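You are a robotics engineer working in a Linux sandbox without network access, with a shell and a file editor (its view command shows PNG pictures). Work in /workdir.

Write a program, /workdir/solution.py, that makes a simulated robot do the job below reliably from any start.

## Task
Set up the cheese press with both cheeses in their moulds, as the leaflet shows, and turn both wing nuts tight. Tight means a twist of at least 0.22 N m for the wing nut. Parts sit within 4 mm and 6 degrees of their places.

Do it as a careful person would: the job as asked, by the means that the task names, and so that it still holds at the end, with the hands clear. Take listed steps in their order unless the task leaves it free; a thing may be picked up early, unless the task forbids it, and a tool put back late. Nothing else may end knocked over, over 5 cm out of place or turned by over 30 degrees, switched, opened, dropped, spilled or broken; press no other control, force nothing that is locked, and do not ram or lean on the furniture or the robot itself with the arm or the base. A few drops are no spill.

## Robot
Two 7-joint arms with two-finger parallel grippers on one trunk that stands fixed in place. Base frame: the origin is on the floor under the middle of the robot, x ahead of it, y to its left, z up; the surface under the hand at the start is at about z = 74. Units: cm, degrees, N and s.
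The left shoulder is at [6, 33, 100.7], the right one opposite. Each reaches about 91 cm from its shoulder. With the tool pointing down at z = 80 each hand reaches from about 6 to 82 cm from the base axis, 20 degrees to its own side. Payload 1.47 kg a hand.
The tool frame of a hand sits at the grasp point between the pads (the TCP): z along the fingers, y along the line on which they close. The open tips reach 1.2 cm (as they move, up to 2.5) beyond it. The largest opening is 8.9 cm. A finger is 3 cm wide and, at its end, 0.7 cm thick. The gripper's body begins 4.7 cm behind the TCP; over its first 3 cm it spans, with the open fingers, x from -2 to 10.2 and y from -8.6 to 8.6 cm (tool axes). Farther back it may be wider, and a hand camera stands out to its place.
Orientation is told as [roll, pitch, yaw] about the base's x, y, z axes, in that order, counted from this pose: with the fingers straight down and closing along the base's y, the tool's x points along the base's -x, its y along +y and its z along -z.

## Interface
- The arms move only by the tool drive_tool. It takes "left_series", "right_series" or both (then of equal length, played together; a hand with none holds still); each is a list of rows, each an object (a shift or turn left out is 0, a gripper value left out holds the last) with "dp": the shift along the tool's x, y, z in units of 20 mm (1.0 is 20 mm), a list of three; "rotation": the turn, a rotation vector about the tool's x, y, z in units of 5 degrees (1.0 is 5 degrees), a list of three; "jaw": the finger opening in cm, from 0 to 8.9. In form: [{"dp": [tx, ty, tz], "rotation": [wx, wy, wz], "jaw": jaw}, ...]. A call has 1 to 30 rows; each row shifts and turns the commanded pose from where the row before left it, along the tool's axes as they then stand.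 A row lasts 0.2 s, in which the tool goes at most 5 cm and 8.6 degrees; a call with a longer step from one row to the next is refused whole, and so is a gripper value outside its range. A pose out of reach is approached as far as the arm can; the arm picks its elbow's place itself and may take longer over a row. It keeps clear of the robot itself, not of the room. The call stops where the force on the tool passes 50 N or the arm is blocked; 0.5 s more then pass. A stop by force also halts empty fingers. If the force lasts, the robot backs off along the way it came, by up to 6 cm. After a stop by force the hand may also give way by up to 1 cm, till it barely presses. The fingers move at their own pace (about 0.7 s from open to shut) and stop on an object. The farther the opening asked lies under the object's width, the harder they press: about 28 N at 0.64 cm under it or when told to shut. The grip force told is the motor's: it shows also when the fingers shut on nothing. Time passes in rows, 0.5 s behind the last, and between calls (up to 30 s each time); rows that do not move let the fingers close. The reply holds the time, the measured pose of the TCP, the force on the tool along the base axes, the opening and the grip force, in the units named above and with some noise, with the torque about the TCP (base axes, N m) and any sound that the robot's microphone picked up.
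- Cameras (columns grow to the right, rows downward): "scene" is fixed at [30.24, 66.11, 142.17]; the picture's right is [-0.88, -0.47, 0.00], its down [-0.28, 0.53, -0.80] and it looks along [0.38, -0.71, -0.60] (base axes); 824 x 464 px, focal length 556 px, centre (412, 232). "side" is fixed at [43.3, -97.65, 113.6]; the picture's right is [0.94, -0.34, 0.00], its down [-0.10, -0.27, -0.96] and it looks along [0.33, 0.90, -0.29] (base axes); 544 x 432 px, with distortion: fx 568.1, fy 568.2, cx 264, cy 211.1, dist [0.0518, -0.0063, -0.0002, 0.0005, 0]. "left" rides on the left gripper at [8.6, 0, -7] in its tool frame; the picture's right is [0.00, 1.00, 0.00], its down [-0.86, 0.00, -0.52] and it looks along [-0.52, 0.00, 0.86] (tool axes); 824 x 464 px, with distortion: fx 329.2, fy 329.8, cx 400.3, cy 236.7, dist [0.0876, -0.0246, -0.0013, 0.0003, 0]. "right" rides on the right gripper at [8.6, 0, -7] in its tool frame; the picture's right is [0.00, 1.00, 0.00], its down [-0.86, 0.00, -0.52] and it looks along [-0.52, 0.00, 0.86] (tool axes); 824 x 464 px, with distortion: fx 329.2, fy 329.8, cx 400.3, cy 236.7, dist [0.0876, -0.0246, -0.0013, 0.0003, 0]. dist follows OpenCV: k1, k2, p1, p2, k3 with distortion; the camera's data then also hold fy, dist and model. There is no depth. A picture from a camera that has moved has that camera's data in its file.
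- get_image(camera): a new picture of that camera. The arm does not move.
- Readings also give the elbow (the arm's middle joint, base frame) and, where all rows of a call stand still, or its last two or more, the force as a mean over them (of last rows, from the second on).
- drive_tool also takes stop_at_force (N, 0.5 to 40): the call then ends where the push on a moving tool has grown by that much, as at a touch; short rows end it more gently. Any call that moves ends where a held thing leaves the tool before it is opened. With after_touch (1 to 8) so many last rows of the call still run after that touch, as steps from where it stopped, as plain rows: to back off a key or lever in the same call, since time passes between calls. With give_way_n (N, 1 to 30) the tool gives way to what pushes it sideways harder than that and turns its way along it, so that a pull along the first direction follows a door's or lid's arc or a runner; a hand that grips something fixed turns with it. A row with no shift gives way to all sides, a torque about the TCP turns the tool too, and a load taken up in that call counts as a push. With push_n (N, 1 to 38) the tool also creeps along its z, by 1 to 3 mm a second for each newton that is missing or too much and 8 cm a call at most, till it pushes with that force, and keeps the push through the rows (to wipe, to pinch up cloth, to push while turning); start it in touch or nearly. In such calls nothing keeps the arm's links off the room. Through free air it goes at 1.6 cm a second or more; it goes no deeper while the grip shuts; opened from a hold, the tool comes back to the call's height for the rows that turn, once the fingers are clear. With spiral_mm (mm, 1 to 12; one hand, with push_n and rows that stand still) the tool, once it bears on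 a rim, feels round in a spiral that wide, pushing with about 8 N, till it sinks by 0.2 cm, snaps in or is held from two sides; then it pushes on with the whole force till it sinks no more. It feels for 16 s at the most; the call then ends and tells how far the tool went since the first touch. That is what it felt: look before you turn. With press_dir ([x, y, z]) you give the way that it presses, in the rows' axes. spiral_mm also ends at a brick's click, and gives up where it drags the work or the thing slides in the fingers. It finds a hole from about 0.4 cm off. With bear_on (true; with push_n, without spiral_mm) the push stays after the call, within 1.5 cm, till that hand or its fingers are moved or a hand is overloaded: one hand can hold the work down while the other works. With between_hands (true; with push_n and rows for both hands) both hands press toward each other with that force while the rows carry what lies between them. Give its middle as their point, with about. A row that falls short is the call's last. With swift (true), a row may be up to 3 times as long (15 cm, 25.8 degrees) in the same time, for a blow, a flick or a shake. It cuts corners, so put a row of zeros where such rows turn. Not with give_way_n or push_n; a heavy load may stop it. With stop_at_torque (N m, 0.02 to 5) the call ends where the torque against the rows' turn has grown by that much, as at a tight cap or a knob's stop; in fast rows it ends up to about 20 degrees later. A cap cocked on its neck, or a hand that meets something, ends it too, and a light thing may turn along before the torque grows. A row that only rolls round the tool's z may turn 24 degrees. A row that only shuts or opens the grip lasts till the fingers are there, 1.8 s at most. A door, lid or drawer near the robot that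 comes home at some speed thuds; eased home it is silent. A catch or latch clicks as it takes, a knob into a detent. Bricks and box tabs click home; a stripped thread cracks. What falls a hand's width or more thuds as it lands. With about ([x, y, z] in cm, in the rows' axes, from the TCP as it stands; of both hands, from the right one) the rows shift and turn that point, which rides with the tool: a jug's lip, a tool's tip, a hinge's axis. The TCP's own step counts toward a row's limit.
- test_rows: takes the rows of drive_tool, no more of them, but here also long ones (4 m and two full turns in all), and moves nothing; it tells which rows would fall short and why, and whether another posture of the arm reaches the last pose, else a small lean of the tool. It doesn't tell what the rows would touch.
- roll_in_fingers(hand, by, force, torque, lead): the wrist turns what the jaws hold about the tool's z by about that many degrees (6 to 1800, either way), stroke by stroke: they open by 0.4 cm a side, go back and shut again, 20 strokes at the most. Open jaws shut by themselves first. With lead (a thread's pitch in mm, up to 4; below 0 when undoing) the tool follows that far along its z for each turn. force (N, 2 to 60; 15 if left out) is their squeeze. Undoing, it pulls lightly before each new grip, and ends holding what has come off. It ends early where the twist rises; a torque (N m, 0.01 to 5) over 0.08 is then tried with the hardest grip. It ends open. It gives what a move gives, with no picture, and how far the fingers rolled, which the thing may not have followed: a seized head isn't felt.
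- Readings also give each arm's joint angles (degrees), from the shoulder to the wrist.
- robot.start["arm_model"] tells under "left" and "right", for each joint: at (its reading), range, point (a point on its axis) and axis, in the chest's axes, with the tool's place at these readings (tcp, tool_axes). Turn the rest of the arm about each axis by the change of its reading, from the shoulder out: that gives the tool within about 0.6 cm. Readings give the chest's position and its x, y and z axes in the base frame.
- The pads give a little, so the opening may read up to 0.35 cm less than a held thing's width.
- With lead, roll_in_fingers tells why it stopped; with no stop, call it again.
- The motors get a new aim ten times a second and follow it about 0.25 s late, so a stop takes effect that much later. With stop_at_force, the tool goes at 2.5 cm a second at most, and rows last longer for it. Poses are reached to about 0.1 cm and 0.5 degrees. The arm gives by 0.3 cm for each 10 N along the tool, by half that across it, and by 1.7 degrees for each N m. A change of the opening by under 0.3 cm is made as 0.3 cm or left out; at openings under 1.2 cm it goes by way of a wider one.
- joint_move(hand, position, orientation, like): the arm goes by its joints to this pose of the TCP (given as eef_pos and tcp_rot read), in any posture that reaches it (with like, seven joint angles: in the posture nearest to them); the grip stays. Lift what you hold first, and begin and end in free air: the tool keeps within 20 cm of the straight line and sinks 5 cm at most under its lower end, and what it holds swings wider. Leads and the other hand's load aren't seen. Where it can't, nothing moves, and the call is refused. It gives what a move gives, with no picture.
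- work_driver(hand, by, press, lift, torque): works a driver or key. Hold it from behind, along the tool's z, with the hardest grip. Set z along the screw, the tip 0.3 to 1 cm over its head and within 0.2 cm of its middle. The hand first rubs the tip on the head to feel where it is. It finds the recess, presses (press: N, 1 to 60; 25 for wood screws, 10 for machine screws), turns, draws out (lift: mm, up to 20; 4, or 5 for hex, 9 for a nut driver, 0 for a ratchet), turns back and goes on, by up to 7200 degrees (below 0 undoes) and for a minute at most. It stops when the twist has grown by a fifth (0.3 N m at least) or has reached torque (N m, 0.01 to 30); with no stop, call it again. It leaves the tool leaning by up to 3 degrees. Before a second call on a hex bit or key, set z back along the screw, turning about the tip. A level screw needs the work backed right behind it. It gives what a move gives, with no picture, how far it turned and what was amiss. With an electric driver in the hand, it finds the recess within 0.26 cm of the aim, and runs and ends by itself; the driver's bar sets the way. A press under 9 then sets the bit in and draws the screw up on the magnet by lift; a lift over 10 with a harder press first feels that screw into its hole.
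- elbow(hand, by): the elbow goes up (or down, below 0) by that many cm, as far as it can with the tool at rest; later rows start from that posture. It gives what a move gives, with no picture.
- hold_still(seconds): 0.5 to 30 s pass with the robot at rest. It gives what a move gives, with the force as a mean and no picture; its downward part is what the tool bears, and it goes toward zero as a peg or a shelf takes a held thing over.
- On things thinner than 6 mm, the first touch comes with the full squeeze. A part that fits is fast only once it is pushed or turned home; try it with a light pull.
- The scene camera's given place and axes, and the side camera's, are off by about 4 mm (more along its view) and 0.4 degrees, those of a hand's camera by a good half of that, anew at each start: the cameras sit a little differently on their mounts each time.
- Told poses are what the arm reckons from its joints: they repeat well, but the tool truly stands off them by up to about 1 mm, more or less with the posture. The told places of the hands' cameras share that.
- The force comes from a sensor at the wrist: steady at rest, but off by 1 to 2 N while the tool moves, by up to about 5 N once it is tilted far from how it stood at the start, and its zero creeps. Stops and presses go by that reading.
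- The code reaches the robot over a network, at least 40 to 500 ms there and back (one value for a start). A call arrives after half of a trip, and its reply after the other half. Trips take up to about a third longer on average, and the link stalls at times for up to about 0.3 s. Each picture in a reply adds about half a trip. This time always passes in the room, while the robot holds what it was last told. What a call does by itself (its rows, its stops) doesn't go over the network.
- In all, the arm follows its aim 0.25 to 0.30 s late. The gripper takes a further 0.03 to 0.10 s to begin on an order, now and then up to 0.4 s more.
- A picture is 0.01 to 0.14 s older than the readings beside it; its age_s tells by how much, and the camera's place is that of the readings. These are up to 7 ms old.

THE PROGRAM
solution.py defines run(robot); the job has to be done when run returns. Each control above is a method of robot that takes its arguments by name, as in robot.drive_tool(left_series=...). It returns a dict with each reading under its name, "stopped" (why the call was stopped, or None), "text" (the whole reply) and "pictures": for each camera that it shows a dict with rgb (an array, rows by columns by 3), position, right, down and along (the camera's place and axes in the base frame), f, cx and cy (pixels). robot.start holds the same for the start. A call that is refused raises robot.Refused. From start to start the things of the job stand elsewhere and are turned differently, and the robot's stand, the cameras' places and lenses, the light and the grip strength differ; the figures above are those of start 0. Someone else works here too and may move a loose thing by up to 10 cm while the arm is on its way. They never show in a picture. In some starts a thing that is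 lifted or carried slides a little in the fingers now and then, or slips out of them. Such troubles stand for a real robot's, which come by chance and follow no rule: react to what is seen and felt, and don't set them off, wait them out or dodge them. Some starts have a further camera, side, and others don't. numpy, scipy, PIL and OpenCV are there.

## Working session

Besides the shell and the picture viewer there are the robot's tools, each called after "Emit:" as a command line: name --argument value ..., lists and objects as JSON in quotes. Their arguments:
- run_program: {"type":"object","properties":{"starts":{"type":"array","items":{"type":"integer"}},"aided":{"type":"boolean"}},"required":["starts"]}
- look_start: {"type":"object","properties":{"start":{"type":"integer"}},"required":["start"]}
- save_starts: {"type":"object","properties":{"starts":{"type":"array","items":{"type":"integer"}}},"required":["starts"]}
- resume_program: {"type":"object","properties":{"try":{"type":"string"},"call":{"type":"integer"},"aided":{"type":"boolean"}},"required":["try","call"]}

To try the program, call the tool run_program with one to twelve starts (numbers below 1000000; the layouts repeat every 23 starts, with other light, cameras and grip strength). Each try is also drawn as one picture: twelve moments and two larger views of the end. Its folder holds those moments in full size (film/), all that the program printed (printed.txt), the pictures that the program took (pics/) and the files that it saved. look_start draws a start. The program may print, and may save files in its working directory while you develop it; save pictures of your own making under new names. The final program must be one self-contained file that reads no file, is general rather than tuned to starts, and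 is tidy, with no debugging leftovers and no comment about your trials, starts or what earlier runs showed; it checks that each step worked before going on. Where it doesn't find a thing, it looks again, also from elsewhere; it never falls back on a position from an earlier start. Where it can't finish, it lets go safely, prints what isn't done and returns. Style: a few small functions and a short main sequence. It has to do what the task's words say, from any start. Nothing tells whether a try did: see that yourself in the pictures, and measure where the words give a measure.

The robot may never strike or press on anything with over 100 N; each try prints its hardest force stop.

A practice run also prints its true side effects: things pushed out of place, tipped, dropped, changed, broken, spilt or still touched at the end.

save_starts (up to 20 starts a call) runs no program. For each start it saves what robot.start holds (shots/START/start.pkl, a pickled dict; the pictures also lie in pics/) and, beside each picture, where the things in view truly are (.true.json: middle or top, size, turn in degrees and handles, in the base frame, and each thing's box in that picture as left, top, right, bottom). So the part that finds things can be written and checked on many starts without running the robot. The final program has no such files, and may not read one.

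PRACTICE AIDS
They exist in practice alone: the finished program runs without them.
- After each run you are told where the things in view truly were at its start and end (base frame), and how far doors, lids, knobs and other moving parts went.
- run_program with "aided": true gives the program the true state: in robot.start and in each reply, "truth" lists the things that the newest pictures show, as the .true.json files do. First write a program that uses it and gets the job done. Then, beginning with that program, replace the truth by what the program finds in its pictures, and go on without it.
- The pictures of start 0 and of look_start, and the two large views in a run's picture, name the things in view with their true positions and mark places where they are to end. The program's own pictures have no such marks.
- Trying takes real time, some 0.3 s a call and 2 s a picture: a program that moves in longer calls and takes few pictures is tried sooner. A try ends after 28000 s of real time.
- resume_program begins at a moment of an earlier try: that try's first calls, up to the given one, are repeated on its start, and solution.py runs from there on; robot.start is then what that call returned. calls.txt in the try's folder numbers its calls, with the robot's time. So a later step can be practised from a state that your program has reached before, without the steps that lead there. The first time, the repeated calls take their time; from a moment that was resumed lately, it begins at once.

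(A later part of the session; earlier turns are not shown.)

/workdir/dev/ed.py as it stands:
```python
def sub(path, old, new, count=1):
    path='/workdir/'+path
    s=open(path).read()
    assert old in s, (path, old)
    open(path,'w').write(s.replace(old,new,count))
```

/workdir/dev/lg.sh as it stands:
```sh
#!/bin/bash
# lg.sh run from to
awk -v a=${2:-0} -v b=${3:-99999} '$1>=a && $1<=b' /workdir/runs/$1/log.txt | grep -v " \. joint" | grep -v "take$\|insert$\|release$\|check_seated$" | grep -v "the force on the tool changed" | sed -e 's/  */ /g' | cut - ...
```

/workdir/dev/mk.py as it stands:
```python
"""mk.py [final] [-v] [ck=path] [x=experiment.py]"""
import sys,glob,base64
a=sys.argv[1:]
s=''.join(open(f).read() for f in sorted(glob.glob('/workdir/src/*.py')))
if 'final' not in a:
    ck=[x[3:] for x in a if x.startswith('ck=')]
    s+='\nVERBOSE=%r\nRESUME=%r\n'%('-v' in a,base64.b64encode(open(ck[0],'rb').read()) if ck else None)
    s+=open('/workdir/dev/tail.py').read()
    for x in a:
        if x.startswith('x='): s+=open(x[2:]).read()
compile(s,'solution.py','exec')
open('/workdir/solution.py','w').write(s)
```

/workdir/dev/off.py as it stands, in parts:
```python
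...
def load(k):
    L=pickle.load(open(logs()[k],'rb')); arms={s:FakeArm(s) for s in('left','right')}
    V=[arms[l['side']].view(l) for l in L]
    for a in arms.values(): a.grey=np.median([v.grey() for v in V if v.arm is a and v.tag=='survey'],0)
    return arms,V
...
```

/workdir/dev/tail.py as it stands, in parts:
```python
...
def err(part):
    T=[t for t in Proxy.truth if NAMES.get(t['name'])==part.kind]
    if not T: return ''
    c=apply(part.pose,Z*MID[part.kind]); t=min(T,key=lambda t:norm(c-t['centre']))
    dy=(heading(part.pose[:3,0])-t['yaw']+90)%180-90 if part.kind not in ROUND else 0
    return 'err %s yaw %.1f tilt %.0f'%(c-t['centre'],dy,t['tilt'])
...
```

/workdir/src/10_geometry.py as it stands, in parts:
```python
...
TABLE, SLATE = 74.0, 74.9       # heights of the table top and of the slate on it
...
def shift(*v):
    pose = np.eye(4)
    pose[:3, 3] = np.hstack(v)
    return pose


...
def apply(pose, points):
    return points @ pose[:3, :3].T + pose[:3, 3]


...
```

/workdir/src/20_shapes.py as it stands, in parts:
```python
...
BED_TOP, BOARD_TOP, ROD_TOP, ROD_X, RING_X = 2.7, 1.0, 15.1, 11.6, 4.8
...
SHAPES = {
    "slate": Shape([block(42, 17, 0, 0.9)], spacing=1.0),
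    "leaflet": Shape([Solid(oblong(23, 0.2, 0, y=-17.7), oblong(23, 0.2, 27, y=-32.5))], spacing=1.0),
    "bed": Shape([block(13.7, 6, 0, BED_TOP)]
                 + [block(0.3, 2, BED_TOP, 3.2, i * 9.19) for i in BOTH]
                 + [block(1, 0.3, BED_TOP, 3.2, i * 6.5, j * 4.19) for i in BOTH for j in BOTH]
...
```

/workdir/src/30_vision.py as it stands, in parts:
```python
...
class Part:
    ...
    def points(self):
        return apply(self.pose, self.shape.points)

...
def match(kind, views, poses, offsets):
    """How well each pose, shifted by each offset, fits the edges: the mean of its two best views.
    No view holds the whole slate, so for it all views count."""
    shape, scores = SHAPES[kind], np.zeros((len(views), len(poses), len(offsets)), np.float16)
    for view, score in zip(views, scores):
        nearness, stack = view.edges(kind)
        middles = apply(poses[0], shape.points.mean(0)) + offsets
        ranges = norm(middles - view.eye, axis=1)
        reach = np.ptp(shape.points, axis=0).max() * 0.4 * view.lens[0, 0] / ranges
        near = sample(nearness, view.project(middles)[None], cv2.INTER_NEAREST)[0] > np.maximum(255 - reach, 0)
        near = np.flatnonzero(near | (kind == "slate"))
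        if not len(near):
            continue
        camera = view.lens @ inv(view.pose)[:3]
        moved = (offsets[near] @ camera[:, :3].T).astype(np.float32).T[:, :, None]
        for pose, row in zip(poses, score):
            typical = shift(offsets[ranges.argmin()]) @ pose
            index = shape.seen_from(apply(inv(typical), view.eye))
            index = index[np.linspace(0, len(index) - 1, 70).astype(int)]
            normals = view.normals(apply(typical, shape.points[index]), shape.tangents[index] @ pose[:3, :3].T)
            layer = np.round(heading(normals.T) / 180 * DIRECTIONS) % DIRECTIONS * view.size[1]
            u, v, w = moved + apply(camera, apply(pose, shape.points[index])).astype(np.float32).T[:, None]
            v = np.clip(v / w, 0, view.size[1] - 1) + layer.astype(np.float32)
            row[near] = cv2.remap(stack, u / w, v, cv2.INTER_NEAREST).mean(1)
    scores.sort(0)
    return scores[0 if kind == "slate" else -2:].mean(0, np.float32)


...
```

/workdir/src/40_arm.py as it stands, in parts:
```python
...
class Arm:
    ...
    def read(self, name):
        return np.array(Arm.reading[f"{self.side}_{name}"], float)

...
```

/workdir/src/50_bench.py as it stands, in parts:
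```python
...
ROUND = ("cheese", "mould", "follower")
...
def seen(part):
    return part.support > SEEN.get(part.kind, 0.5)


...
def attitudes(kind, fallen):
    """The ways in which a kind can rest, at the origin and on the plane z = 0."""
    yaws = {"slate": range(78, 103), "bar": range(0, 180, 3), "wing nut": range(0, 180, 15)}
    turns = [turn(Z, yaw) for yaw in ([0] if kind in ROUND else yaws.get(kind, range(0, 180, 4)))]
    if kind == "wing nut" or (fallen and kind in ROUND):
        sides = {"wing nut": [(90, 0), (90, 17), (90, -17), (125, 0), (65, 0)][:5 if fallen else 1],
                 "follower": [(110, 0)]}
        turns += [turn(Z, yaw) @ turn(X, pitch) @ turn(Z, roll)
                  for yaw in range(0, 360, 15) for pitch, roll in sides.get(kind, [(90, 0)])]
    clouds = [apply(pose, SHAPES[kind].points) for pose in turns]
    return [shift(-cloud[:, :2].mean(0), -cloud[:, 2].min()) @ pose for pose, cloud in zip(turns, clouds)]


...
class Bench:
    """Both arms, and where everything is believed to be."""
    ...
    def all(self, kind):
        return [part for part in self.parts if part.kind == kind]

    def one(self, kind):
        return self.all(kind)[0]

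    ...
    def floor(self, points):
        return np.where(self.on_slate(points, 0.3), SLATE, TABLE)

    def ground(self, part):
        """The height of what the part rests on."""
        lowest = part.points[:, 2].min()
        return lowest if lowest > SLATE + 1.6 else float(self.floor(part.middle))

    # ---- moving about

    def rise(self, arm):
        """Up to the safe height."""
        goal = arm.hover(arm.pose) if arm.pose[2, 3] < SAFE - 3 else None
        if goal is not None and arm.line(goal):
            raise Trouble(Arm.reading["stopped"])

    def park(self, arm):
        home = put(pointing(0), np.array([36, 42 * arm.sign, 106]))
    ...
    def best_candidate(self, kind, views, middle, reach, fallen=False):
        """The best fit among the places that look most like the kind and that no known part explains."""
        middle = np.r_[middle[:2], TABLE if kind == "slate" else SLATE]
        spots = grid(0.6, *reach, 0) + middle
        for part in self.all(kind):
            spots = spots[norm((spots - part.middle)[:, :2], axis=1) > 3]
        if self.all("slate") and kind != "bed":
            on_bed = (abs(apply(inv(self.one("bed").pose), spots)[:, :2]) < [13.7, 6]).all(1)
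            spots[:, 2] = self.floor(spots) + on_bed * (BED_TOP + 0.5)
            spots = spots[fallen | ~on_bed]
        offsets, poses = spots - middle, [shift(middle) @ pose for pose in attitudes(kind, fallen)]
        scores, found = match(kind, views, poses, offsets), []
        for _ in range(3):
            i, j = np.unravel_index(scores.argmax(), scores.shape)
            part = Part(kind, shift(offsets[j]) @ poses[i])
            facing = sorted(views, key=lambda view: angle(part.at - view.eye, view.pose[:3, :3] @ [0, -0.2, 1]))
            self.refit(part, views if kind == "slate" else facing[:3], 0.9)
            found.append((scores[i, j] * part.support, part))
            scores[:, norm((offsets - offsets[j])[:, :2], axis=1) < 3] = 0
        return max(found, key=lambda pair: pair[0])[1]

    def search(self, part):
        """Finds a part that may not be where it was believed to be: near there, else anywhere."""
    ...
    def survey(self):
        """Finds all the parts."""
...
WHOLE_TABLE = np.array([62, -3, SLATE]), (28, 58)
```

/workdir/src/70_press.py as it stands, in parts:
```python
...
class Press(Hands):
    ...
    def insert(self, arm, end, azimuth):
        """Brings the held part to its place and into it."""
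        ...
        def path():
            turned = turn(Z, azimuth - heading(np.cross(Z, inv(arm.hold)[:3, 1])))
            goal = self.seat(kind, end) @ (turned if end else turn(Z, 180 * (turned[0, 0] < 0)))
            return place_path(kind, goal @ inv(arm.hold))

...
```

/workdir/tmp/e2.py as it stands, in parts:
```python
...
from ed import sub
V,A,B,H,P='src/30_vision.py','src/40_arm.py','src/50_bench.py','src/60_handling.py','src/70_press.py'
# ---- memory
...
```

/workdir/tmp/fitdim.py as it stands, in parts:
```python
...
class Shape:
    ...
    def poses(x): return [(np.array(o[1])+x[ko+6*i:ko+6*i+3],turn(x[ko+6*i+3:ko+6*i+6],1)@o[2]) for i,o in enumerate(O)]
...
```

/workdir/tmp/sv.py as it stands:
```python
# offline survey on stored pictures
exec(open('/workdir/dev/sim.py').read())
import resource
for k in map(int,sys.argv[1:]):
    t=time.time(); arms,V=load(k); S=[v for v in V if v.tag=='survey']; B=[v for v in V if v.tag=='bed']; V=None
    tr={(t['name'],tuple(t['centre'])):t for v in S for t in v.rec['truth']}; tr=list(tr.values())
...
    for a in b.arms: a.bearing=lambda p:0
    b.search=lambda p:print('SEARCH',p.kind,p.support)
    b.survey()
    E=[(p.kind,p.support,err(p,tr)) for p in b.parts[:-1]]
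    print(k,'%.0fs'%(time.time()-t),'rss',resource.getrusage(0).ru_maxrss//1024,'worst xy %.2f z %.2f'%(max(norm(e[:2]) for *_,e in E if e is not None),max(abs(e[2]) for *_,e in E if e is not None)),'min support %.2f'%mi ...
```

```bash
cd /workdir; cat > tmp/e3.py <<'E'
import sys; sys.path.insert(0,'/workdir/dev')
from ed import sub
V,A,B,H,P='src/30_vision.py','src/40_arm.py','src/50_bench.py','src/60_handling.py','src/70_press.py'
sub(B,'''        if self.all("slate") and kind != "bed":
            on_bed = (abs(apply(inv(self.one("bed").pose), spots)[:, :2]) < [13.7, 6]).all(1)
            spots[:, 2] = self.floor(spots) + on_bed * (BED_TOP + 0.5)
            spots = spots[fallen | ~on_bed]
''','''        if self.all("slate") and kind != "bed":
            on_bed = (abs(apply(inv(self.one("bed").pose), spots)[:, :2]) < [13.7, 6]).all(1)
            if fallen:
                spots[:, 2] = self.floor(spots) + on_bed * (BED_TOP + 0.5)
            else:
                spots = spots[~on_bed]
''')
sub(B,'''            found.append((scores[i, j] * part.support, part))
''','''            part.support *= not self.sunk(part)
            found.append((scores[i, j] * part.support, part))
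''')
sub(B,'''    # ---- moving about
''','''    def sunk(self, part):
        """Whether the part would lie well inside the table or the slate, as no true fit does."""
        floor = self.floor(part.points) if self.all("slate") else TABLE
        return np.percentile(floor - part.points[:, 2], 90) > 0.6

    # ---- moving about
''')
sub(V,'len(offsets)), np.float16)','len(offsets)), np.uint8)')
E
python3 tmp/e3.py; sed -i 's/^b.best_candidate=c; b.survey()/b.best_candidate=c; b.survey(); p=b.one("bar"); b.parts.remove(p); c("bar",S,*WHOLE_TABLE,True)/' tmp/sv2.py;  OMP_NUM_THREADS=1 python3 tmp/sv2.py
```

```text
base 81
8 4 219 [87, 167]
bed [69.12 -9.51 74.65] 0.71 [-0.04  0.09 -0.2  -0.15  1.4 ] 269 [113, 173]
drain board [ 53.38 -13.2   74.9 ] 0.81 [-0.12 -0.    0.    0.27  0.  ] 271 [113, 183]
slate [65.5  -9.45 74.  ] 0.92 [-0.    0.05  0.05 -0.01  0.  ] 273 [126, 202]
cheese [65.5 19.3 74.9] 0.87 [0.  0.1 0.  0.  0. ] 296 [126, 180]
cheese [64.02 11.56 74.9 ] 0.96 [0.02 0.06 0.   0.   0.  ] 296 [126, 130]
mould [81.77 20.51 74.9 ] 0.87 [-0.03  0.01  0.    0.    0.  ] 296 [126, 181]
mould [74.54 11.59 74.9 ] 0.91 [0.04 0.09 0.   0.   0.  ] 296 [126, 131]
follower [ 65.04 -29.46  74.9 ] 0.82 [0.04 0.04 0.   0.   0.  ] 296 [126, 181]
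follower [ 73.86 -28.29  74.9 ] 0.84 [0.06 0.01 0.   0.   0.  ] 296 [126, 130]
bar [ 69.15 -38.27  74.9 ] 0.90 [ 0.05  0.03 -0.    0.25  0.  ] 314 [126, 197]
wing nut [46.68 10.6  74.95] 0.82 [-0.03  0.03  0.05 -0.11  2.42] 314 [126, 184]
wing nut [ 45.05 -19.5   74.97] 0.84 [ 0.05  0.02  0.09 -0.57 -1.09] 314 [126, 135]
bar [49.97 -8.45 74.9 ] 0.46 [-19.13  29.85   0.    89.81   0.  ] 311 [126, 199]
[('press bar', [69.1, -38.3, 75.7]), ('wing nut', [47.9, 10.4, 75.0]), ('wing nut', [44.8, -20.7, 74.9])]
```

```bash
cd /workdir; cat > tmp/e4.py <<'E'
import sys; sys.path.insert(0,'/workdir/dev')
from ed import sub
V,A,B,H,P='src/30_vision.py','src/40_arm.py','src/50_bench.py','src/60_handling.py','src/70_press.py'
sub(B,'''            if fallen:
                spots[:, 2] = self.floor''','''            if fallen and SHAPES[kind].radius < 5:
                spots[:, 2] = self.floor''')
sub(B,'''        for _ in range(3):
            i, j = np.unravel_index(scores.argmax(), scores.shape)
            part = Part(kind, shift(offsets[j]) @ poses[i])
            facing''','''        while len(found) < (3 if any(seen(part) for _, part in found) else 8):
            i, j = np.unravel_index(scores.argmax(), scores.shape)
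            part = Part(kind, shift(offsets[j]) @ poses[i])
            facing''')
sub(B,'return max(found, key=lambda pair: pair[0])[1]\n\n    def search','return max(found, key=lambda pair: (seen(pair[1]), pair[0]))[1]\n\n    def search')
E
python3 tmp/e4.py; cat > tmp/sv3.py <<'E'
# whole-table searches for "fallen" things on stored pictures
exec(open('/workdir/dev/sim.py').read())
for k in map(int,sys.argv[1:]):
    t=time.time(); arms,V=load(k); S=[v for v in V if v.tag=='survey']; B=[v for v in V if v.tag=='bed']; V=None
    tr={(t['name'],tuple(t['centre'])):t for v in S for t in v.rec['truth']}; tr=list(tr.values())
    b=Bench.__new__(Bench); b.arms=list(arms.values()); it=iter([[v] for v in B])
    b.overview=lambda a:list(S); b.view_over=lambda *a:next(it,[])
    for a in b.arms: a.bearing=lambda p:0
    b.search=lambda p:print('SEARCH',p.kind,p.support)
    b.survey(); E=[(p.kind,p.support,err(p,tr)) for p in b.parts[:-1]]
    out=['%d worst %.2f'%(k,max(norm(e[:2]) for *_,e in E if e is not None))]
    for kind in ('bar','drain board','follower','cheese','mould','wing nut'):
        p=b.one(kind); b.parts.remove(p); q=b.best_candidate(kind,S,*WHOLE_TABLE,True); b.parts.append(p)
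        out.append('%s %.1f/%.2f'%(kind[:3],norm(q.middle-p.middle),q.support))
    print(*out,'%.0fs'%(time.time()-t),flush=True)
E
(OMP_NUM_THREADS=1 python3 tmp/sv3.py 1 3 4 5 6 10 12 > tmp/o1 2>&1 &  OMP_NUM_THREADS=1 python3 tmp/sv3.py 14 15 17 19 20 21 > tmp/o2 2>&1; wait); cat tmp/o1 tmp/o2 | cut -c1-200
```

```text
SEARCH wing nut 0.49849105
1 worst 0.80 bar 0.0/0.96 dra 0.0/0.82 fol 0.0/0.80 che 0.0/0.95 mou 0.0/0.74 win 0.0/0.83 57s
3 worst 0.12 bar 0.0/0.96 dra 0.0/0.87 fol 0.0/0.85 che 0.0/0.96 mou 0.0/0.71 win 0.0/0.81 57s
4 worst 0.22 bar 0.0/0.96 dra 0.0/0.78 fol 0.0/0.83 che 0.0/0.96 mou 0.0/0.63 win 0.0/0.72 51s
5 worst 0.07 bar 0.0/0.97 dra 0.0/0.81 fol 0.0/0.82 che 0.0/0.96 mou 0.0/0.84 win 0.0/0.81 50s
6 worst 0.34 bar 0.0/0.87 dra 0.1/0.87 fol 0.0/0.79 che 0.0/0.95 mou 0.0/0.87 win 0.0/0.76 49s
10 worst 0.11 bar 0.0/0.85 dra 0.0/0.83 fol 0.0/0.78 che 0.0/0.96 mou 0.0/0.86 win 0.1/0.78 48s
12 worst 0.08 bar 0.0/0.92 dra 0.0/0.82 fol 0.0/0.83 che 0.0/0.96 mou 0.0/0.86 win 0.0/0.79 46s
14 worst 0.13 bar 0.0/0.89 dra 0.0/0.84 fol 0.0/0.90 che 0.0/0.96 mou 0.0/0.85 win 0.0/0.88 56s
15 worst 0.10 bar 0.0/0.90 dra 0.0/0.82 fol 0.0/0.82 che 0.0/0.87 mou 0.0/0.87 win 0.1/0.82 56s
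17 worst 0.11 bar 0.0/0.89 dra 0.0/0.86 fol 0.0/0.86 che 0.0/0.96 mou 0.0/0.89 win 0.1/0.71 53s
19 worst 0.16 bar 0.0/0.95 dra 0.0/0.86 fol 0.0/0.82 che 0.0/0.96 mou 0.0/0.81 win 0.1/0.80 50s
20 worst 0.10 bar 0.0/0.97 dra 0.0/0.81 fol 0.0/0.86 che 0.0/0.94 mou 0.0/0.87 win 0.1/0.84 50s
21 worst 0.14 bar 0.0/0.87 dra 0.0/0.84 fol 0.0/0.87 che 0.0/0.96 mou 0.0/0.84 win 0.0/0.78 49s
```

```bash
cd /workdir; cat > tmp/e5.py <<'E'
import sys; sys.path.insert(0,'/workdir/dev')
from ed import sub
B='src/50_bench.py'
sub(B,'''        sides = {"wing nut": [(90, 0), (90, 17), (90, -17), (125, 0), (65, 0)][:5 if fallen else 1],
                 "follower": [(110, 0)]}
''','''        sides = {"wing nut": [(90, 0), (90, 17), (90, -17), (125, 0), (65, 0)], "follower": [(110, 0)]}
''')
sub(B,'if fallen and SHAPES[kind].radius < 5:','if kind == "wing nut" or (fallen and kind in ROUND):')
E
python3 tmp/e5.py; (OMP_NUM_THREADS=1 python3 tmp/sv.py 1 3 4 6 15 > tmp/o1 2>&1 &  OMP_NUM_THREADS=1 python3 tmp/p3.py 1 4 6 7 9 10 13 15 16 17 18 19 20 21 22 > tmp/o2 2>&1; wait); cat tmp/o1; cut -d'|' -f9- tmp/o2 | cut -c1-200; grep -c FAIL tmp/o2; python3 dev/mk.py
```

```text
1 32s rss 332 worst xy 0.16 z 0.58 min support 0.56
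3 32s rss 435 worst xy 0.12 z 0.38 min support 0.71
4 33s rss 435 worst xy 0.22 z 0.28 min support 0.60
6 33s rss 435 worst xy 0.34 z 0.51 min support 0.71
15 32s rss 435 worst xy 0.10 z 0.10 min support 0.80
shove l:pinch131 @47,-7,tw29 r:pinch88 @48,-7,tw-60 r:0/29|l:pinch90 @56,36,tw60 l:0/-29 |
shove r:pinch90 @55,-34,tw60 r:0/-29|r:pinch90 @50,13,tw30 l:0/9 |
l:pinch90 @53,-14,tw-30 r:5/-6|l:pinch90 @53,13,tw60 l:0/-29 |
shove r:pinch90 @48,-3,tw-60 r:0/29|l:pinch90 @56,24,tw-60 l:0/29 |
r:pinch90 @56,-33,tw60 r:0/-29|shove r:pinch90 @51,14,tw30 l:0/8 |
l:pinch90 @51,-23,tw-30 r:0/-2|shove r:pinch90 @47,0,tw30 l:0/17 |
r:pinch90 @57,-23,tw-60 r:5/29|shove r:pinch90 @53,12,tw30 l:5/7 |
shove r:pinch90 @53,-17,tw-60 r:0/29|shove l:pinch83 @53,10,tw60 l:5/-29 |
shove r:pinch90 @53,-12,tw-60 r:5/29|l:pinch90 @53,19,tw60 l:5/-29 |
shove l:pinch90 @51,-10,tw-30 r:5/-10|shove l:pinch90 @56,20,tw-60 l:0/29 |
r:pinch90 @52,-14,tw-60 r:0/29|l:pinch-90 @56,42,tw61 l:pinch88 @56,41,tw60 l:0/-29 |
shove l:pinch90 @52,-6,tw-30 r:5/-10|l:pinch90 @56,37,tw-60 l:0/29 |
l:pinch90 @52,-13,tw30 r:0/52|l:pinch-90 @48,-2,tw-61 r:pinch88 @48,2,tw30 l:0/15 |
r:pinch90 @56,-28,tw60 r:0/-29|r:pinch90 @48,7,tw30 l:0/14 |
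shove r:pinch90 @48,-4,tw-60 r:0/29|l:pinch90 @48,7,tw60 l:0/-29 |
0
```

Emit:
run_program --starts '[2,3,4,5,6,15,16,17,18,19]' --aided true

```text
start 2: the program ran to its end; ended at 1169 s after 541 calls; force stops 0; side effects: none; picture: runs/021_start2/film.png
truly, at the start (base frame, cm): press bed middle [68.2, -3.8, 82.4], turned -90.0 degrees; drain board middle [49.5, -6.8, 76.8], turned -78.0 degrees; cheese mould middle [73.7, 17.2, 77.7], turned -90.0 degrees; small round cheese middle [63.2, 17.2, 76.7], turned -90.0 degrees; follower middle [77.0, -21.7, 77.3], turned 97.0 degrees; cheese mould middle [72.7, 33.5, 77.7], turned -141.0 degrees; small round cheese middle [75.7, 24.6, 76.7], turned 94.0 degrees; follower middle [64.1, -23.8, 77.3], turned -90.0 degrees; press bar middle [75.6, -34.9, 75.7], turned -154.0 degrees; wing nut middle [55.6, 12.3, 75.8], turned 72.0 degrees; wing nut middle [54.0, -20.0, 75.8], turned 77.0 degrees; cheese press parts board middle [64.7, -3.8, 74.4], turned -90.0 degrees
truly, at the end (base frame, cm): press bed middle [68.2, -3.8, 82.4], turned -90.0 degrees; drain board middle [68.3, -3.8, 79.5], turned -90.0 degrees; cheese mould middle [68.3, 1.0, 81.4], turned -32.0 degrees; small round cheese middle [68.3, -8.7, 80.4], turned -89.0 degrees; follower middle [68.4, -8.6, 84.6], turned 83.0 degrees; cheese mould middle [68.3, -8.6, 81.4], turned 151.0 degrees; small round cheese middle [68.3, 1.0, 80.4], turned 80.0 degrees; follower middle [68.4, 1.0, 84.6], turned -63.0 degrees; press bar middle [68.3, -3.9, 87.8], turned -90.0 degrees; wing nut middle [68.3, 7.8, 89.8], turned 106.0 degrees; wing nut middle [68.2, -15.4, 89.8], turned 41.0 degrees; sponge middle [58.5, -70.5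, 89.6]
329 trouble take the wing nut is not where it was
329 search wing nut
calls 541 sim 1168.4 real 1587

start 3: the program ran to its end; ended at 1022 s after 487 calls; force stops 0; side effects: none; picture: runs/021_start3/film.png
truly, at the start (base frame, cm): press bed middle [62.2, -10.4, 82.4], turned -92.0 degrees; drain board middle [45.4, -3.7, 76.8], turned -155.0 degrees; cheese mould middle [69.8, 10.6, 77.7], turned 77.0 degrees; small round cheese middle [61.5, 8.0, 76.7], turned 90.0 degrees; follower middle [69.3, -30.3, 77.3], turned -71.0 degrees; cheese mould middle [78.2, 22.3, 77.4], turned 149.0 degrees; small round cheese middle [61.0, 19.9, 76.7], turned 76.0 degrees; follower middle [57.5, -30.3, 77.3], turned -92.0 degrees; press bar middle [63.5, -46.9, 75.7], turned -32.0 degrees; wing nut middle [52.7, 13.7, 75.8], turned -122.0 degrees; wing nut middle [49.8, -31.5, 75.8], turned 102.0 degrees; cheese press parts board middle [58.7, -10.3, 74.4], turned -92.0 degrees
truly, at the end (base frame, cm): press bed middle [62.2, -10.4, 82.4], turned -92.0 degrees; drain board middle [62.2, -10.4, 79.5], turned 88.0 degrees; cheese mould middle [62.1, -15.2, 81.4], turned 14.0 degrees; small round cheese middle [62.4, -5.5, 80.4], turned 118.0 degrees; follower middle [62.1, -15.2, 84.6], turned -92.0 degrees; cheese mould middle [62.3, -5.6, 81.4], turned -152.0 degrees; small round cheese middle [62.1, -15.2, 80.4], turned 132.0 degrees; follower middle [62.4, -5.5, 84.6], turned -48.0 degrees; press bar middle [62.2, -10.3, 87.8], turned 88.0 degrees; wing nut middle [62.5, 1.2, 89.8], turned -86.0 degrees; wing nut middle [61.8, -22.0, 89.8], turned -143.0 degrees; sponge middle [53.5, -75.5, 89.6]
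37 trouble take the drain board slipped out of the fingers
37 search drain board
calls 487 sim 1021.5 real 1394

start 4: the program ran to its end; ended at 1176 s after 579 calls; force stops 0; side effects: none; picture: runs/021_start4/film.png
truly, at the start (base frame, cm): press bed middle [62.7, -9.8, 82.4], turned -89.0 degrees; drain board middle [45.0, -5.5, 76.8], turned 17.0 degrees; cheese mould middle [67.2, 10.0, 77.7], turned -56.0 degrees; small round cheese middle [58.4, 10.8, 76.7], turned -73.0 degrees; follower middle [70.1, -29.8, 77.3], turned -35.0 degrees; cheese mould middle [75.1, 21.4, 77.7], turned -95.0 degrees; small round cheese middle [66.8, 28.2, 76.7], turned 14.0 degrees; follower middle [59.1, -29.9, 77.3], turned -89.0 degrees; press bar middle [59.0, -49.0, 75.7], turned 134.0 degrees; wing nut middle [46.4, 17.4, 75.8], turned -147.0 degrees; wing nut middle [40.7, -33.2, 74.9], turned -148.0 degrees; cheese press parts board middle [59.2, -9.8, 74.4], turned -89.0 degrees
truly, at the end (base frame, cm): press bed middle [62.7, -9.8, 82.4], turned -89.0 degrees; drain board middle [62.8, -9.8, 79.5], turned -89.0 degrees; cheese mould middle [62.9, -14.7, 81.4], turned -87.0 degrees; small round cheese middle [62.9, -14.7, 80.4], turned -9.0 degrees; follower middle [62.9, -14.8, 84.6], turned -53.0 degrees; cheese mould middle [62.6, -5.0, 81.4], turned -20.0 degrees; small round cheese middle [62.5, -5.0, 80.4], turned 36.0 degrees; follower middle [62.5, -5.1, 84.6], turned -70.0 degrees; press bar middle [62.7, -9.8, 87.8], turned -89.0 degrees; wing nut middle [62.5, 1.8, 89.8], turned -65.0 degrees; wing nut middle [63.0, -21.4, 89.8], turned 75.0 degrees; sponge middle [53.5, -75.5, 89.6]
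262 heard: thud
262 trouble set_down the wing nut slipped out of the fingers
262 search wing nut
291 trouble feel the wing nut slipped in the fingers
292 trouble set_down the wing nut slipped in the fingers
298 search wing nut
351 trouble feel the wing nut slipped in the fingers
360 search wing nut
calls 579 sim 1176.4 real 1654

start 5: the program ran to its end; ended at 1311 s after 521 calls; force stops 0; side effects: none; picture: runs/021_start5/film.png
truly, at the start (base frame, cm): press bed middle [69.0, 0.5, 82.4], turned -90.0 degrees; drain board middle [48.1, 19.3, 76.8], turned 9.0 degrees; cheese mould middle [72.9, 20.5, 77.7], turned 52.0 degrees; small round cheese middle [63.6, 19.8, 76.7], turned -19.0 degrees; follower middle [75.1, -18.1, 77.3], turned 46.0 degrees; cheese mould middle [80.8, 29.6, 77.7], turned -19.0 degrees; small round cheese middle [64.0, 31.0, 76.7], turned -90.0 degrees; follower middle [65.0, -19.5, 77.3], turned -90.0 degrees; press bar middle [69.9, -38.2, 75.7], turned -81.0 degrees; wing nut middle [58.6, 38.3, 75.8], turned 18.0 degrees; wing nut middle [55.3, -23.1, 75.8], turned -45.0 degrees; cheese press parts board middle [65.5, 0.5, 74.4], turned -90.0 degrees
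truly, at the end (base frame, cm): press bed middle [69.0, 0.5, 82.4], turned -90.0 degrees; drain board middle [69.1, 0.5, 79.5], turned 90.0 degrees; cheese mould middle [69.2, -4.3, 81.4], turned 4.0 degrees; small round cheese middle [69.2, 5.2, 80.4], turned -103.0 degrees; follower middle [69.2, -4.3, 84.6], turned 11.0 degrees; cheese mould middle [69.2, 5.3, 81.4], turned 35.0 degrees; small round cheese middle [69.1, -4.3, 80.4], turned -43.0 degrees; follower middle [69.2, 5.4, 84.6], turned -71.0 degrees; press bar middle [69.1, 0.6, 87.8], turned 90.0 degrees; wing nut middle [69.0, 12.1, 89.8], turned -33.0 degrees; wing nut middle [69.0, -11.1, 89.8], turned 94.0 degrees; sponge middle [58.5, -65.5, 89.6]; coffee bean beaker middle [44.0, -75.0, 92.0], turned 90.0 degrees
37 trouble insert the drain board slipped out of the fingers
37 search drain board
91 trouble take the cheese is not where it was
91 search cheese
262 heard: thud
262 trouble insert the wing nut slipped out of the fingers
262 search wing nut
calls 521 sim 1310.7 real 1742

start 6: the program ran to its end; ended at 2189 s after 1056 calls; force stops 0; side effects: none; picture: runs/021_start6/film.png
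truly, at the start (base frame, cm): press bed middle [69.0, 5.5, 82.4], turned -90.0 degrees; drain board middle [50.7, -2.8, 76.8], turned 167.0 degrees; cheese mould middle [74.5, 26.5, 77.7], turned -90.0 degrees; small round cheese middle [64.0, 26.5, 76.7], turned -90.0 degrees; follower middle [74.5, -14.5, 77.3], turned -90.0 degrees; cheese mould middle [83.9, 33.8, 77.4], turned -36.0 degrees; small round cheese middle [73.2, 39.3, 76.7], turned 158.0 degrees; follower middle [63.2, -15.6, 77.3], turned 126.0 degrees; press bar middle [69.5, -26.7, 75.7], turned -8.0 degrees; wing nut middle [52.1, 15.9, 75.8], turned -59.0 degrees; wing nut middle [49.1, -14.6, 75.8], turned -24.0 degrees; cheese press parts board middle [65.5, 5.5, 74.4], turned -90.0 degrees
truly, at the end (base frame, cm): press bed middle [69.0, 5.5, 82.4], turned -90.0 degrees; drain board middle [69.0, 5.5, 79.5], turned 90.0 degrees; cheese mould middle [74.5, 26.5, 77.7], turned -90.0 degrees; small round cheese middle [69.1, 0.7, 80.4], turned -108.0 degrees; follower middle [74.5, -14.5, 77.3], turned -90.0 degrees; cheese mould middle [83.9, 33.8, 77.4], turned -36.0 degrees; small round cheese middle [61.6, 37.4, 76.7], turned -156.0 degrees; follower middle [63.2, -15.6, 77.3], turned 126.0 degrees; press bar middle [69.5, -26.7, 75.7], turned -9.0 degrees; wing nut middle [52.2, 15.7, 75.8], turned -59.0 degrees; wing nut middle [49.4, -14.7, 75.8], turned -24.0 degrees; coffee bean beaker middle [44.0, -70.0, 92.0], turned 90.0 degrees; sponge middle [58.5, -60.5, 89.6]
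18 search drain board
154 heard: thud
154 trouble set_down the cheese slipped out of the fingers
154 search cheese
293 heard: thud
293 trouble set_down the cheese slipped out of the fingers
293 search cheese
340 heard: thud
340 trouble set_down the cheese slipped in the fingers
341 trouble set_down the cheese slipped out of the fingers
341 search cheese
524 heard: thud
524 trouble set_down the cheese slipped out of the fingers
524 search cheese
660 trouble take the cheese slipped in the fingers
661 trouble set_down the cheese slipped out of the fingers
661 search cheese
897 trouble fit_part there is no way to take the cheese to its place
1006 trouble set_down the cheese slipped out of the fingers
1006 search cheese
1054 heard: thud
1054 trouble set_down the cheese slipped out of the fingers
Stopped because the cheese slipped out of the fingers. Not done: the left cheese, the right mould, the left mould, the left follower, the right follower, the bar, the right wing nut, the left wing nut, tightening the wing nuts.
calls 1056 sim 2189.1 real 2485

start 15: the program ran to its end; ended at 1321 s after 616 calls; force stops 0; side effects: none; picture: runs/021_start15/film.png
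truly, at the start (base frame, cm): press bed middle [69.0, -9.5, 82.4], turned -90.0 degrees; drain board middle [53.5, -13.2, 76.8], turned 97.0 degrees; cheese mould middle [74.5, 11.5, 77.7], turned -90.0 degrees; small round cheese middle [64.0, 11.5, 76.7], turned -90.0 degrees; follower middle [73.8, -28.3, 77.3], turned -49.0 degrees; cheese mould middle [81.8, 20.5, 77.7], turned 94.0 degrees; small round cheese middle [65.5, 19.2, 76.7], turned 80.0 degrees; follower middle [65.0, -29.5, 77.3], turned -90.0 degrees; press bar middle [69.1, -38.3, 75.7], turned 0.0 degrees; wing nut middle [47.9, 10.4, 75.0], turned 82.0 degrees; wing nut middle [44.8, -20.7, 74.9], turned -9.0 degrees
truly, at the end (base frame, cm): press bed middle [69.0, -9.5, 82.4], turned -90.0 degrees; drain board middle [69.1, -9.5, 79.5], turned 90.0 degrees; cheese mould middle [69.1, -14.2, 81.4], turned -148.0 degrees; small round cheese middle [69.1, -14.2, 80.4], turned -17.0 degrees; follower middle [69.1, -14.2, 84.6], turned -81.0 degrees; cheese mould middle [69.2, -4.7, 81.4], turned 139.0 degrees; small round cheese middle [69.2, -4.6, 80.4], turned -24.0 degrees; follower middle [69.2, -4.6, 84.6], turned -60.0 degrees; press bar middle [69.1, -9.4, 87.8], turned 90.0 degrees; wing nut middle [69.0, 2.1, 89.8], turned 100.0 degrees; wing nut middle [69.0, -21.1, 89.8], turned 88.0 degrees; sponge middle [58.5, -75.5, 89.6]
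55 trouble take the cheese is not where it was
55 search cheese
302 trouble feel the wing nut slipped in the fingers
309 search wing nut
379 trouble feel the wing nut slipped in the fingers
386 search wing nut
calls 616 sim 1321.0 real 1679

start 16: the program ran to its end; ended at 618 s after 301 calls; force stops 0; side effects: none; picture: runs/021_start16/film.png
truly, at the start (base frame, cm): press bed middle [69.0, -4.5, 82.4], turned -90.0 degrees; drain board middle [52.9, 1.4, 76.8], turned -64.0 degrees; cheese mould middle [72.5, 17.1, 77.7], turned 85.0 degrees; small round cheese middle [64.0, 16.5, 76.7], turned -90.0 degrees; follower middle [76.1, -24.7, 77.3], turned 3.0 degrees; cheese mould middle [64.4, 30.2, 77.7], turned 26.0 degrees; small round cheese middle [76.7, 33.6, 76.7], turned -80.0 degrees; follower middle [63.4, -23.5, 77.3], turned 43.0 degrees; press bar middle [71.6, -37.8, 75.7], turned 12.0 degrees; wing nut middle [50.9, 19.5, 75.8], turned 114.0 degrees; wing nut middle [45.3, -22.5, 74.9], turned 159.0 degrees; cheese press parts board middle [65.5, -4.5, 74.4], turned -90.0 degrees
truly, at the end (base frame, cm): press bed middle [69.0, -4.5, 82.4], turned -90.0 degrees; drain board middle [69.0, -4.5, 79.5], turned -90.0 degrees; cheese mould middle [69.0, 0.2, 81.4], turned 143.0 degrees; small round cheese middle [69.1, -9.4, 80.4], turned -32.0 degrees; follower middle [69.2, -9.4, 84.6], turned 0.0 degrees; cheese mould middle [69.1, -9.3, 81.4], turned -25.0 degrees; small round cheese middle [69.1, 0.3, 80.4], turned -97.0 degrees; follower middle [69.1, 0.2, 84.6], turned 59.0 degrees; press bar middle [71.6, -37.8, 75.7], turned 12.0 degrees; wing nut middle [50.8, 19.7, 75.8], turned 114.0 degrees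; wing nut middle [45.3, -22.5, 74.9], turned 159.0 degrees; sponge middle [58.5, -70.5, 89.6]; coffee bean beaker middle [44.0, -80.0, 92.0], turned 90.0 degrees
27 search bar
106 trouble take the cheese lies otherwise than it seemed
221 trouble take the bar is not where it was
221 search bar
251 trouble shove the bar can't be got at
257 trouble shove the bar can't be got at
263 trouble shove the bar can't be got at
269 trouble shove the bar can't be got at
275 trouble shove the bar can't be got at
281 trouble shove the bar can't be got at
287 trouble shove the bar can't be got at
293 trouble shove the bar can't be got at
299 trouble shove the bar can't be got at
Stopped because the bar can't be got at. Not done: the bar, the right wing nut, the left wing nut, tightening the wing nuts.
calls 301 sim 618.2 real 809

start 17: the program ran to its end; ended at 1277 s after 511 calls; force stops 0; side effects: none; picture: runs/021_start17/film.png
truly, at the start (base frame, cm): press bed middle [66.2, 0.7, 82.4], turned 104.0 degrees; drain board middle [46.1, -0.7, 76.8], turned 92.0 degrees; cheese mould middle [69.1, 21.5, 77.7], turned -91.0 degrees; small round cheese middle [58.6, 21.7, 76.7], turned -91.0 degrees; follower middle [68.5, -19.5, 77.3], turned -91.0 degrees; cheese mould middle [78.3, 30.8, 77.5], turned -89.0 degrees; small round cheese middle [61.4, 35.9, 76.7], turned 127.0 degrees; follower middle [59.0, -19.4, 77.3], turned -91.0 degrees; press bar middle [66.5, -33.5, 75.7], turned -148.0 degrees; wing nut middle [41.2, 22.8, 74.9], turned 130.0 degrees; wing nut middle [41.4, -12.8, 74.9], turned -13.0 degrees; coffee bean beaker middle [39.0, -75.0, 92.0], turned 90.0 degrees; sponge middle [53.5, -65.5, 89.6]; cheese press parts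 board middle [59.8, 0.6, 74.4], turned -91.0 degrees
truly, at the end (base frame, cm): press bed middle [66.2, 0.7, 82.4], turned 104.0 degrees; drain board middle [66.2, 0.8, 79.5], turned 103.0 degrees; cheese mould middle [67.3, -3.9, 81.4], turned -123.0 degrees; small round cheese middle [67.4, -3.9, 80.4], turned -77.0 degrees; follower middle [67.3, -4.0, 84.6], turned -92.0 degrees; cheese mould middle [65.1, 5.4, 81.4], turned -11.0 degrees; small round cheese middle [65.2, 5.4, 80.4], turned 152.0 degrees; follower middle [65.2, 5.4, 84.6], turned -92.0 degrees; press bar middle [66.3, 0.7, 87.8], turned -77.0 degrees; wing nut middle [63.5, 12.0, 89.8], turned 164.0 degrees; wing nut middle [68.9, -10.5, 89.8], turned 109.0 degrees; sponge middle [53.5, -65.5, 89.6]; coffee bean beaker middle [39.0, -75.0, 92.0], turned 90.0 degrees
246 trouble feel the wing nut slipped in the fingers
255 search wing nut
calls 511 sim 1277.0 real 1694

start 18: the program ran to its end; ended at 1751 s after 730 calls; force stops 0; side effects: none; picture: runs/021_start18/film.png
truly, at the start (base frame, cm): press bed middle [64.0, 5.5, 82.4], turned -90.0 degrees; drain board middle [45.7, 2.1, 76.8], turned -151.0 degrees; cheese mould middle [68.3, 23.9, 77.7], turned 95.0 degrees; small round cheese middle [59.0, 26.5, 76.7], turned -90.0 degrees; follower middle [68.2, -14.1, 77.3], turned 159.0 degrees; cheese mould middle [70.5, 42.9, 77.7], turned 45.0 degrees; small round cheese middle [68.1, 31.7, 76.7], turned 4.0 degrees; follower middle [59.8, -16.4, 77.3], turned -178.0 degrees; press bar middle [59.1, -28.7, 75.7], turned 180.0 degrees; wing nut middle [52.7, 43.6, 75.8], turned -80.0 degrees; wing nut middle [46.0, -18.9, 75.8], turned -114.0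 degrees; cheese press parts board middle [60.5, 5.5, 74.4], turned -90.0 degrees
truly, at the end (base frame, cm): press bed middle [64.0, 5.5, 82.4], turned -90.0 degrees; drain board middle [64.1, 5.5, 79.5], turned -90.0 degrees; cheese mould middle [64.1, 10.3, 81.4], turned -142.0 degrees; small round cheese middle [64.1, 0.6, 80.4], turned -177.0 degrees; follower middle [64.0, 0.5, 84.6], turned 146.0 degrees; cheese mould middle [64.0, 0.6, 81.4], turned -50.0 degrees; small round cheese middle [64.1, 10.3, 80.4], turned -33.0 degrees; follower middle [64.2, 10.3, 84.6], turned -162.0 degrees; press bar middle [64.0, 5.4, 87.8], turned -90.0 degrees; wing nut middle [64.0, 17.1, 89.8], turned -44.0 degrees; wing nut middle [64.0, -6.1, 89.8], turned -85.0 degrees; sponge middle [53.5, -60.5, 89.6]; coffee bean beaker middle [39.0, -70.0, 92.0], turned 90.0 degrees
76 trouble insert the cheese does not go into its place
83 search bed
111 trouble check_seated the cheese does not sit in its place
111 search cheese
147 trouble insert the cheese does not go into its place
154 search bed
188 trouble insert the cheese does not go into its place
195 search bed
234 trouble take the cheese slipped in the fingers
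235 trouble set_down the cheese slipped out of the fingers
235 search cheese
268 trouble insert the cheese does not go into its place
275 search bed
449 trouble insert the wing nut slipped out of the fingers
449 search wing nut
524 heard: thud
524 trouble set_down the wing nut slipped out of the fingers
524 search wing nut
calls 730 sim 1751.2 real 2385

start 19: the program ran to its end; ended at 1738 s after 750 calls; force stops 0; side effects: none; picture: runs/021_start19/film.png
truly, at the start (base frame, cm): press bed middle [67.9, 5.3, 82.4], turned -91.0 degrees; drain board middle [54.4, 5.5, 76.8], turned -91.0 degrees; cheese mould middle [76.7, 24.0, 77.7], turned 109.0 degrees; small round cheese middle [63.1, 26.4, 76.7], turned -91.0 degrees; follower middle [73.1, -14.8, 77.3], turned -91.0 degrees; cheese mould middle [72.0, 44.2, 77.7], turned 39.0 degrees; small round cheese middle [71.0, 34.6, 76.7], turned -146.0 degrees; follower middle [63.6, -14.7, 77.3], turned -91.0 degrees; press bar middle [64.7, -27.8, 75.7], turned 0.0 degrees; wing nut middle [55.2, 35.3, 75.8], turned -177.0 degrees; wing nut middle [45.6, -5.6, 74.9], turned -57.0 degrees
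truly, at the end (base frame, cm): press bed middle [67.8, 5.3, 82.4], turned -91.0 degrees; drain board middle [67.8, 5.2, 79.5], turned -91.0 degrees; cheese mould middle [67.9, 10.0, 81.4], turned 166.0 degrees; small round cheese middle [67.8, 0.5, 80.4], turned -32.0 degrees; follower middle [67.9, 0.4, 84.6], turned -109.0 degrees; cheese mould middle [67.8, 0.4, 81.4], turned -53.0 degrees; small round cheese middle [67.9, 10.0, 80.4], turned -4.0 degrees; follower middle [67.8, 10.0, 84.6], turned -78.0 degrees; press bar middle [67.9, 5.3, 87.8], turned 89.0 degrees; wing nut middle [68.0, 16.9, 89.8], turned 152.0 degrees; wing nut middle [67.7, -6.3, 89.8], turned -89.0 degrees; coffee bean beaker middle [44.0, -70.0, 92.0], turned 90.0 degrees; sponge middle [58.5, -60.5, 89.6]
90 trouble check_seated the cheese does not sit in its place
90 search cheese
263 trouble take the wing nut slipped in the fingers
264 trouble set_down the wing nut slipped out of the fingers
264 search wing nut
306 heard: thud
306 trouble set_down the wing nut slipped out of the fingers
306 search wing nut
323 heard: thud
323 trouble insert the wing nut slipped out of the fingers
323 search wing nut
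360 trouble inspect the wing nut is not where it was
360 search wing nut
390 heard: thud
390 trouble set_down the wing nut slipped out of the fingers
390 search wing nut
410 trouble take the wing nut lies otherwise than it seemed
431 trouble set_down the wing nut slipped out of the fingers
431 search wing nut
459 heard: thud
459 trouble set_down the wing nut slipped out of the fingers
459 search wing nut
calls 750 sim 1737.7 real 2170
```

```bash
cd /workdir; dev/lg.sh 021_start16 0 40 | grep -i "bar\|search"; dev/lg.sh 021_start16 214 252; echo; dev/lg.sh 021_start6 0 32 | cut -c1-120 | head -24;  dev/lg.sh 021_start6 60 155 | cut -c1-130
```

```text
 27 54 candidate bar [50.09 -4.44 74.9 ] y90.0 t0.0 s0.48 err [-21.51 33.36 0. ] yaw 78.0 tilt 0
 27 54 search bar
 34 93 refit bar [50.07 -4.5 74.9 ] y90.0 t0.0 s0.50 err [-21.53 33.3 0. ] yaw 78.0 tilt 0
 34 93 candidate bar [50.07 -7.86 74.9 ] y89.9 t0.0 s0.50 err [-21.53 29.94 0. ] yaw 77.9 tilt 0
 215 463 refit follower [69.26 -9.49 82.2 ] y0.9 t0.0 s0.74 err [ 0.06 -0.09 0. ] yaw 0.0 tilt 0
 215 463 refit mould [69.15 -9.43 78.6 ] y-44.6 t0.0 s0.92 err [ 0.05 -0.13 0. ] yaw 0.0 tilt 0
 215 463 == bar 0
 215 463 plan ('right', array([50.07, -4.5 , 74.9 ]), (30, 0, 0))
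 221 474 refit bar [50.27 -3.62 74.9 ] y90.0 t0.0 s0.42 err [-21.33 34.18 0. ] yaw 78.0 tilt 0
 221 474 TROUBLE in take the bar is not where it was
 221 474 recover
 221 474 search bar
 228 488 refit bar [50.1 -3.87 74.9 ] y90.0 t0.0 s0.40 err [-21.5 33.93 0. ] yaw 78.0 tilt 0
 228 488 candidate bar [46.76 -7.87 73.91] y90.1 t4.0 s0.47 err [-24.78 29.94 -0.99] yaw 78.1 tilt 0
 246 521 candidate bar [ 83.97 -20.13 74.9 ] y90.0 t0.0 s0.68 err [12.37 17.67 0. ] yaw 78.0 tilt 0
 246 521 == bar 0
 246 521 plan None
 246 521 inspect
 251 534 refit bar [ 84.01 -18.95 74.5 ] y90.3 t9.2 s0.74 err [12.53 18.91 -0.41] yaw 78.3 tilt 0
 251 534 shove
 251 534 TROUBLE in shove the bar can't be got at
 251 534 recover
 251 534 == bar 0
 251 534 plan None
 251 534 inspect

 18 28 candidate bed [69.26 5.48 74.9 ] y90.0 t0.0 s0.60 err [ 0.26 -0.02 0.05] yaw -0.0 tilt 0
 18 28 candidate drain board [51.04 -2.82 74.9 ] y166.9 t0.0 s0.46 err [ 0.34 -0.02 -0. ] yaw -0.1 tilt 0
 18 28 search drain board
 24 47 refit drain board [51. -2.71 74.9 ] y166.8 t0.0 s0.48 err [0.3 0.09 0. ] yaw -0.2 tilt 0
 24 47 candidate drain board [51. -2.71 74.9 ] y166.8 t0.0 s0.48 err [0.3 0.09 0. ] yaw -0.2 tilt 0
 60 116 candidate drain board [51.01 -2.95 74.63] y167.0 t0.6 s0.56 err [ 0.3 -0.13 -0.27] yaw -0.0 tilt 0
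 69 137 refit bed [69. 5.37 74.9 ] y90.0 t0.0 s0.57 err [ 0. -0.13 0.05] yaw -0.0 tilt 0
 69 137 refit drain board [50.66 -2.89 74.9 ] y166.8 t0.0 s0.81 err [-0.04 -0.09 -0. ] yaw -0.2 tilt 0
 69 137 candidate slate [65.51 5.39 74. ] y89.9 t0.0 s0.81 err [ 0.01 -0.11 0.05] yaw -0.1 tilt 0
 69 137 candidate cheese [64.08 26.37 74.9 ] y0.3 t0.0 s0.96 err [ 0.08 -0.13 0. ] yaw 0.0 tilt 0
 69 137 candidate cheese [73.27 39.14 74.9 ] y2.2 t0.0 s0.86 err [ 0.07 -0.16 0. ] yaw 0.0 tilt 0
 69 137 candidate mould [74.58 26.37 75.14] y-4.7 t1.0 s0.82 err [ 0.03 -0.15 0.24] yaw 0.0 tilt 0
 69 137 candidate mould [83.16 33.57 75.14] y1.7 t13.8 s0.61 err [-0.08 -0.26 0.46] yaw 0.0 tilt 15
 69 137 candidate follower [ 63.18 -15.69 74.9 ] y-1.4 t0.0 s0.82 err [-0.02 -0.09 0. ] yaw 0.0 tilt 0
 69 137 candidate follower [ 74.47 -14.59 74.9 ] y0.4 t0.0 s0.77 err [-0.03 -0.09 0. ] yaw 0.0 tilt 0
 69 137 candidate bar [ 69.47 -26.79 74.9 ] y171.5 t0.0 s0.87 err [-0.03 -0.09 0. ] yaw -0.5 tilt 0
 69 137 candidate wing nut [ 49.68 -13.59 75.8 ] y-25.5 t90.0 s0.76 err [ 0.06 -0.07 0. ] yaw -1.5 tilt 90
 69 137 candidate wing nut [53.18 16.32 75.61] y-60.3 t85.9 s0.78 err [ 0.04 -0.17 -0.1 ] yaw -1.3 tilt 90
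 69 137 == drain board 0
 69 137 plan ('right', array([50.68, -2.88, 74.9 ]), (25, 270, 270))
 75 172 refit drain board [50.7 -2.86 74.9 ] y166.9 t0.0 s0.83 err [ 0. -0.06 0. ] yaw -0.1 tilt 0
 84 189 refit drain board [65.36 5.31 80.18] y90.0 t0.0 s0.81 err [-0.04 -0.09 -0.02] yaw 0.0 tilt 0
 84 189 refit bed [68.99 5.4 74.9 ] y90.0 t0.0 s0.55 err [-0.01 -0.1 0.05] yaw -0.0 tilt 0
 87 196 feel left 0.50 drain board [69.02 5.44 77.59] y90.0 t0.1 s0.81 err [ 0.03 -0.06 -0.01] yaw 0.0 tilt 0
 90 199 refit drain board [69. 5.45 77.6 ] y90.0 t0.0 s0.81 err [ 0. -0.05 0. ] yaw 0.0 tilt 0
 90 199 refit bed [68.96 5.41 74.9 ] y90.0 t0.0 s0.55 err [-0.04 -0.09 0.05] yaw -0.0 tilt 0
 90 199 == cheese -1
 90 199 plan ('left', array([64.08, 26.37, 74.9 ]), (38, 30, 285))
 97 220 refit cheese [64.03 26.37 74.9 ] y0.3 t0.0 s0.86 err [ 0.03 -0.13 0. ] yaw 0.0 tilt 0
 106 235 refit cheese [65.51 -0.49 80.93] y-15.3 t1.7 s0.76 err [-0.04 -0.17 -0.07] yaw 0.0 tilt 1
 106 235 refit drain board [69.04 5.42 77.6 ] y89.9 t0.0 s0.79 err [ 0.04 -0.08 0. ] yaw -0.1 tilt 0
 109 242 feel left 0.55 cheese [69.04 0.59 78.65] y-15.6 t0.2 s0.76 err [-0.05 -0.1 -0.05] yaw 0.0 tilt 2
 112 245 refit cheese [69.1 0.62 78.6 ] y-15.7 t0.0 s0.86 err [-0. -0.08 0. ] yaw 0.0 tilt 0
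 112 245 refit drain board [69.08 5.44 77.6 ] y89.9 t0.0 s0.80 err [ 0.08 -0.06 0. ] yaw -0.1 tilt 0
 112 245 == cheese 1
 112 245 plan None
 112 245 inspect
 118 260 refit cheese [73.24 39.24 74.9 ] y2.3 t0.0 s0.86 err [ 0.04 -0.06 0. ] yaw 0.0 tilt 0
 124 268 refit cheese [73.19 39.26 74.9 ] y1.3 t0.0 s0.89 err [-0.01 -0.04 0. ] yaw 0.0 tilt 0
 128 276 set_down
 133 291 feel left 1.49 cheese [61.58 37.39 74.89] y34.6 t0.0 s0.89 err [-0.02 -0.01 -0.01] yaw 0.0 tilt 1
 135 293 plan None
 135 293 inspect
 141 308 refit cheese [61.59 37.36 74.9 ] y34.6 t0.0 s0.86 err [ 0.09 -0.04 0. ] yaw 0.0 tilt 0
 147 317 refit cheese [61.49 37.39 74.9 ] y34.2 t0.0 s0.89 err [-0.01 -0.01 0. ] yaw 0.0 tilt 0
 151 324 set_down
 154 331 heard: thud
 154 331 . drive l {} [60.99, 36.96, 85.72] gap 0.0 21.6 F [0.1, -0.1, -0.1] T [0.0, -0.01, 0.01] stopped in row 7 (left hand): th
 154 333 TROUBLE in set_down the cheese slipped out of the fingers
 154 333 recover
 154 333 search cheese
```

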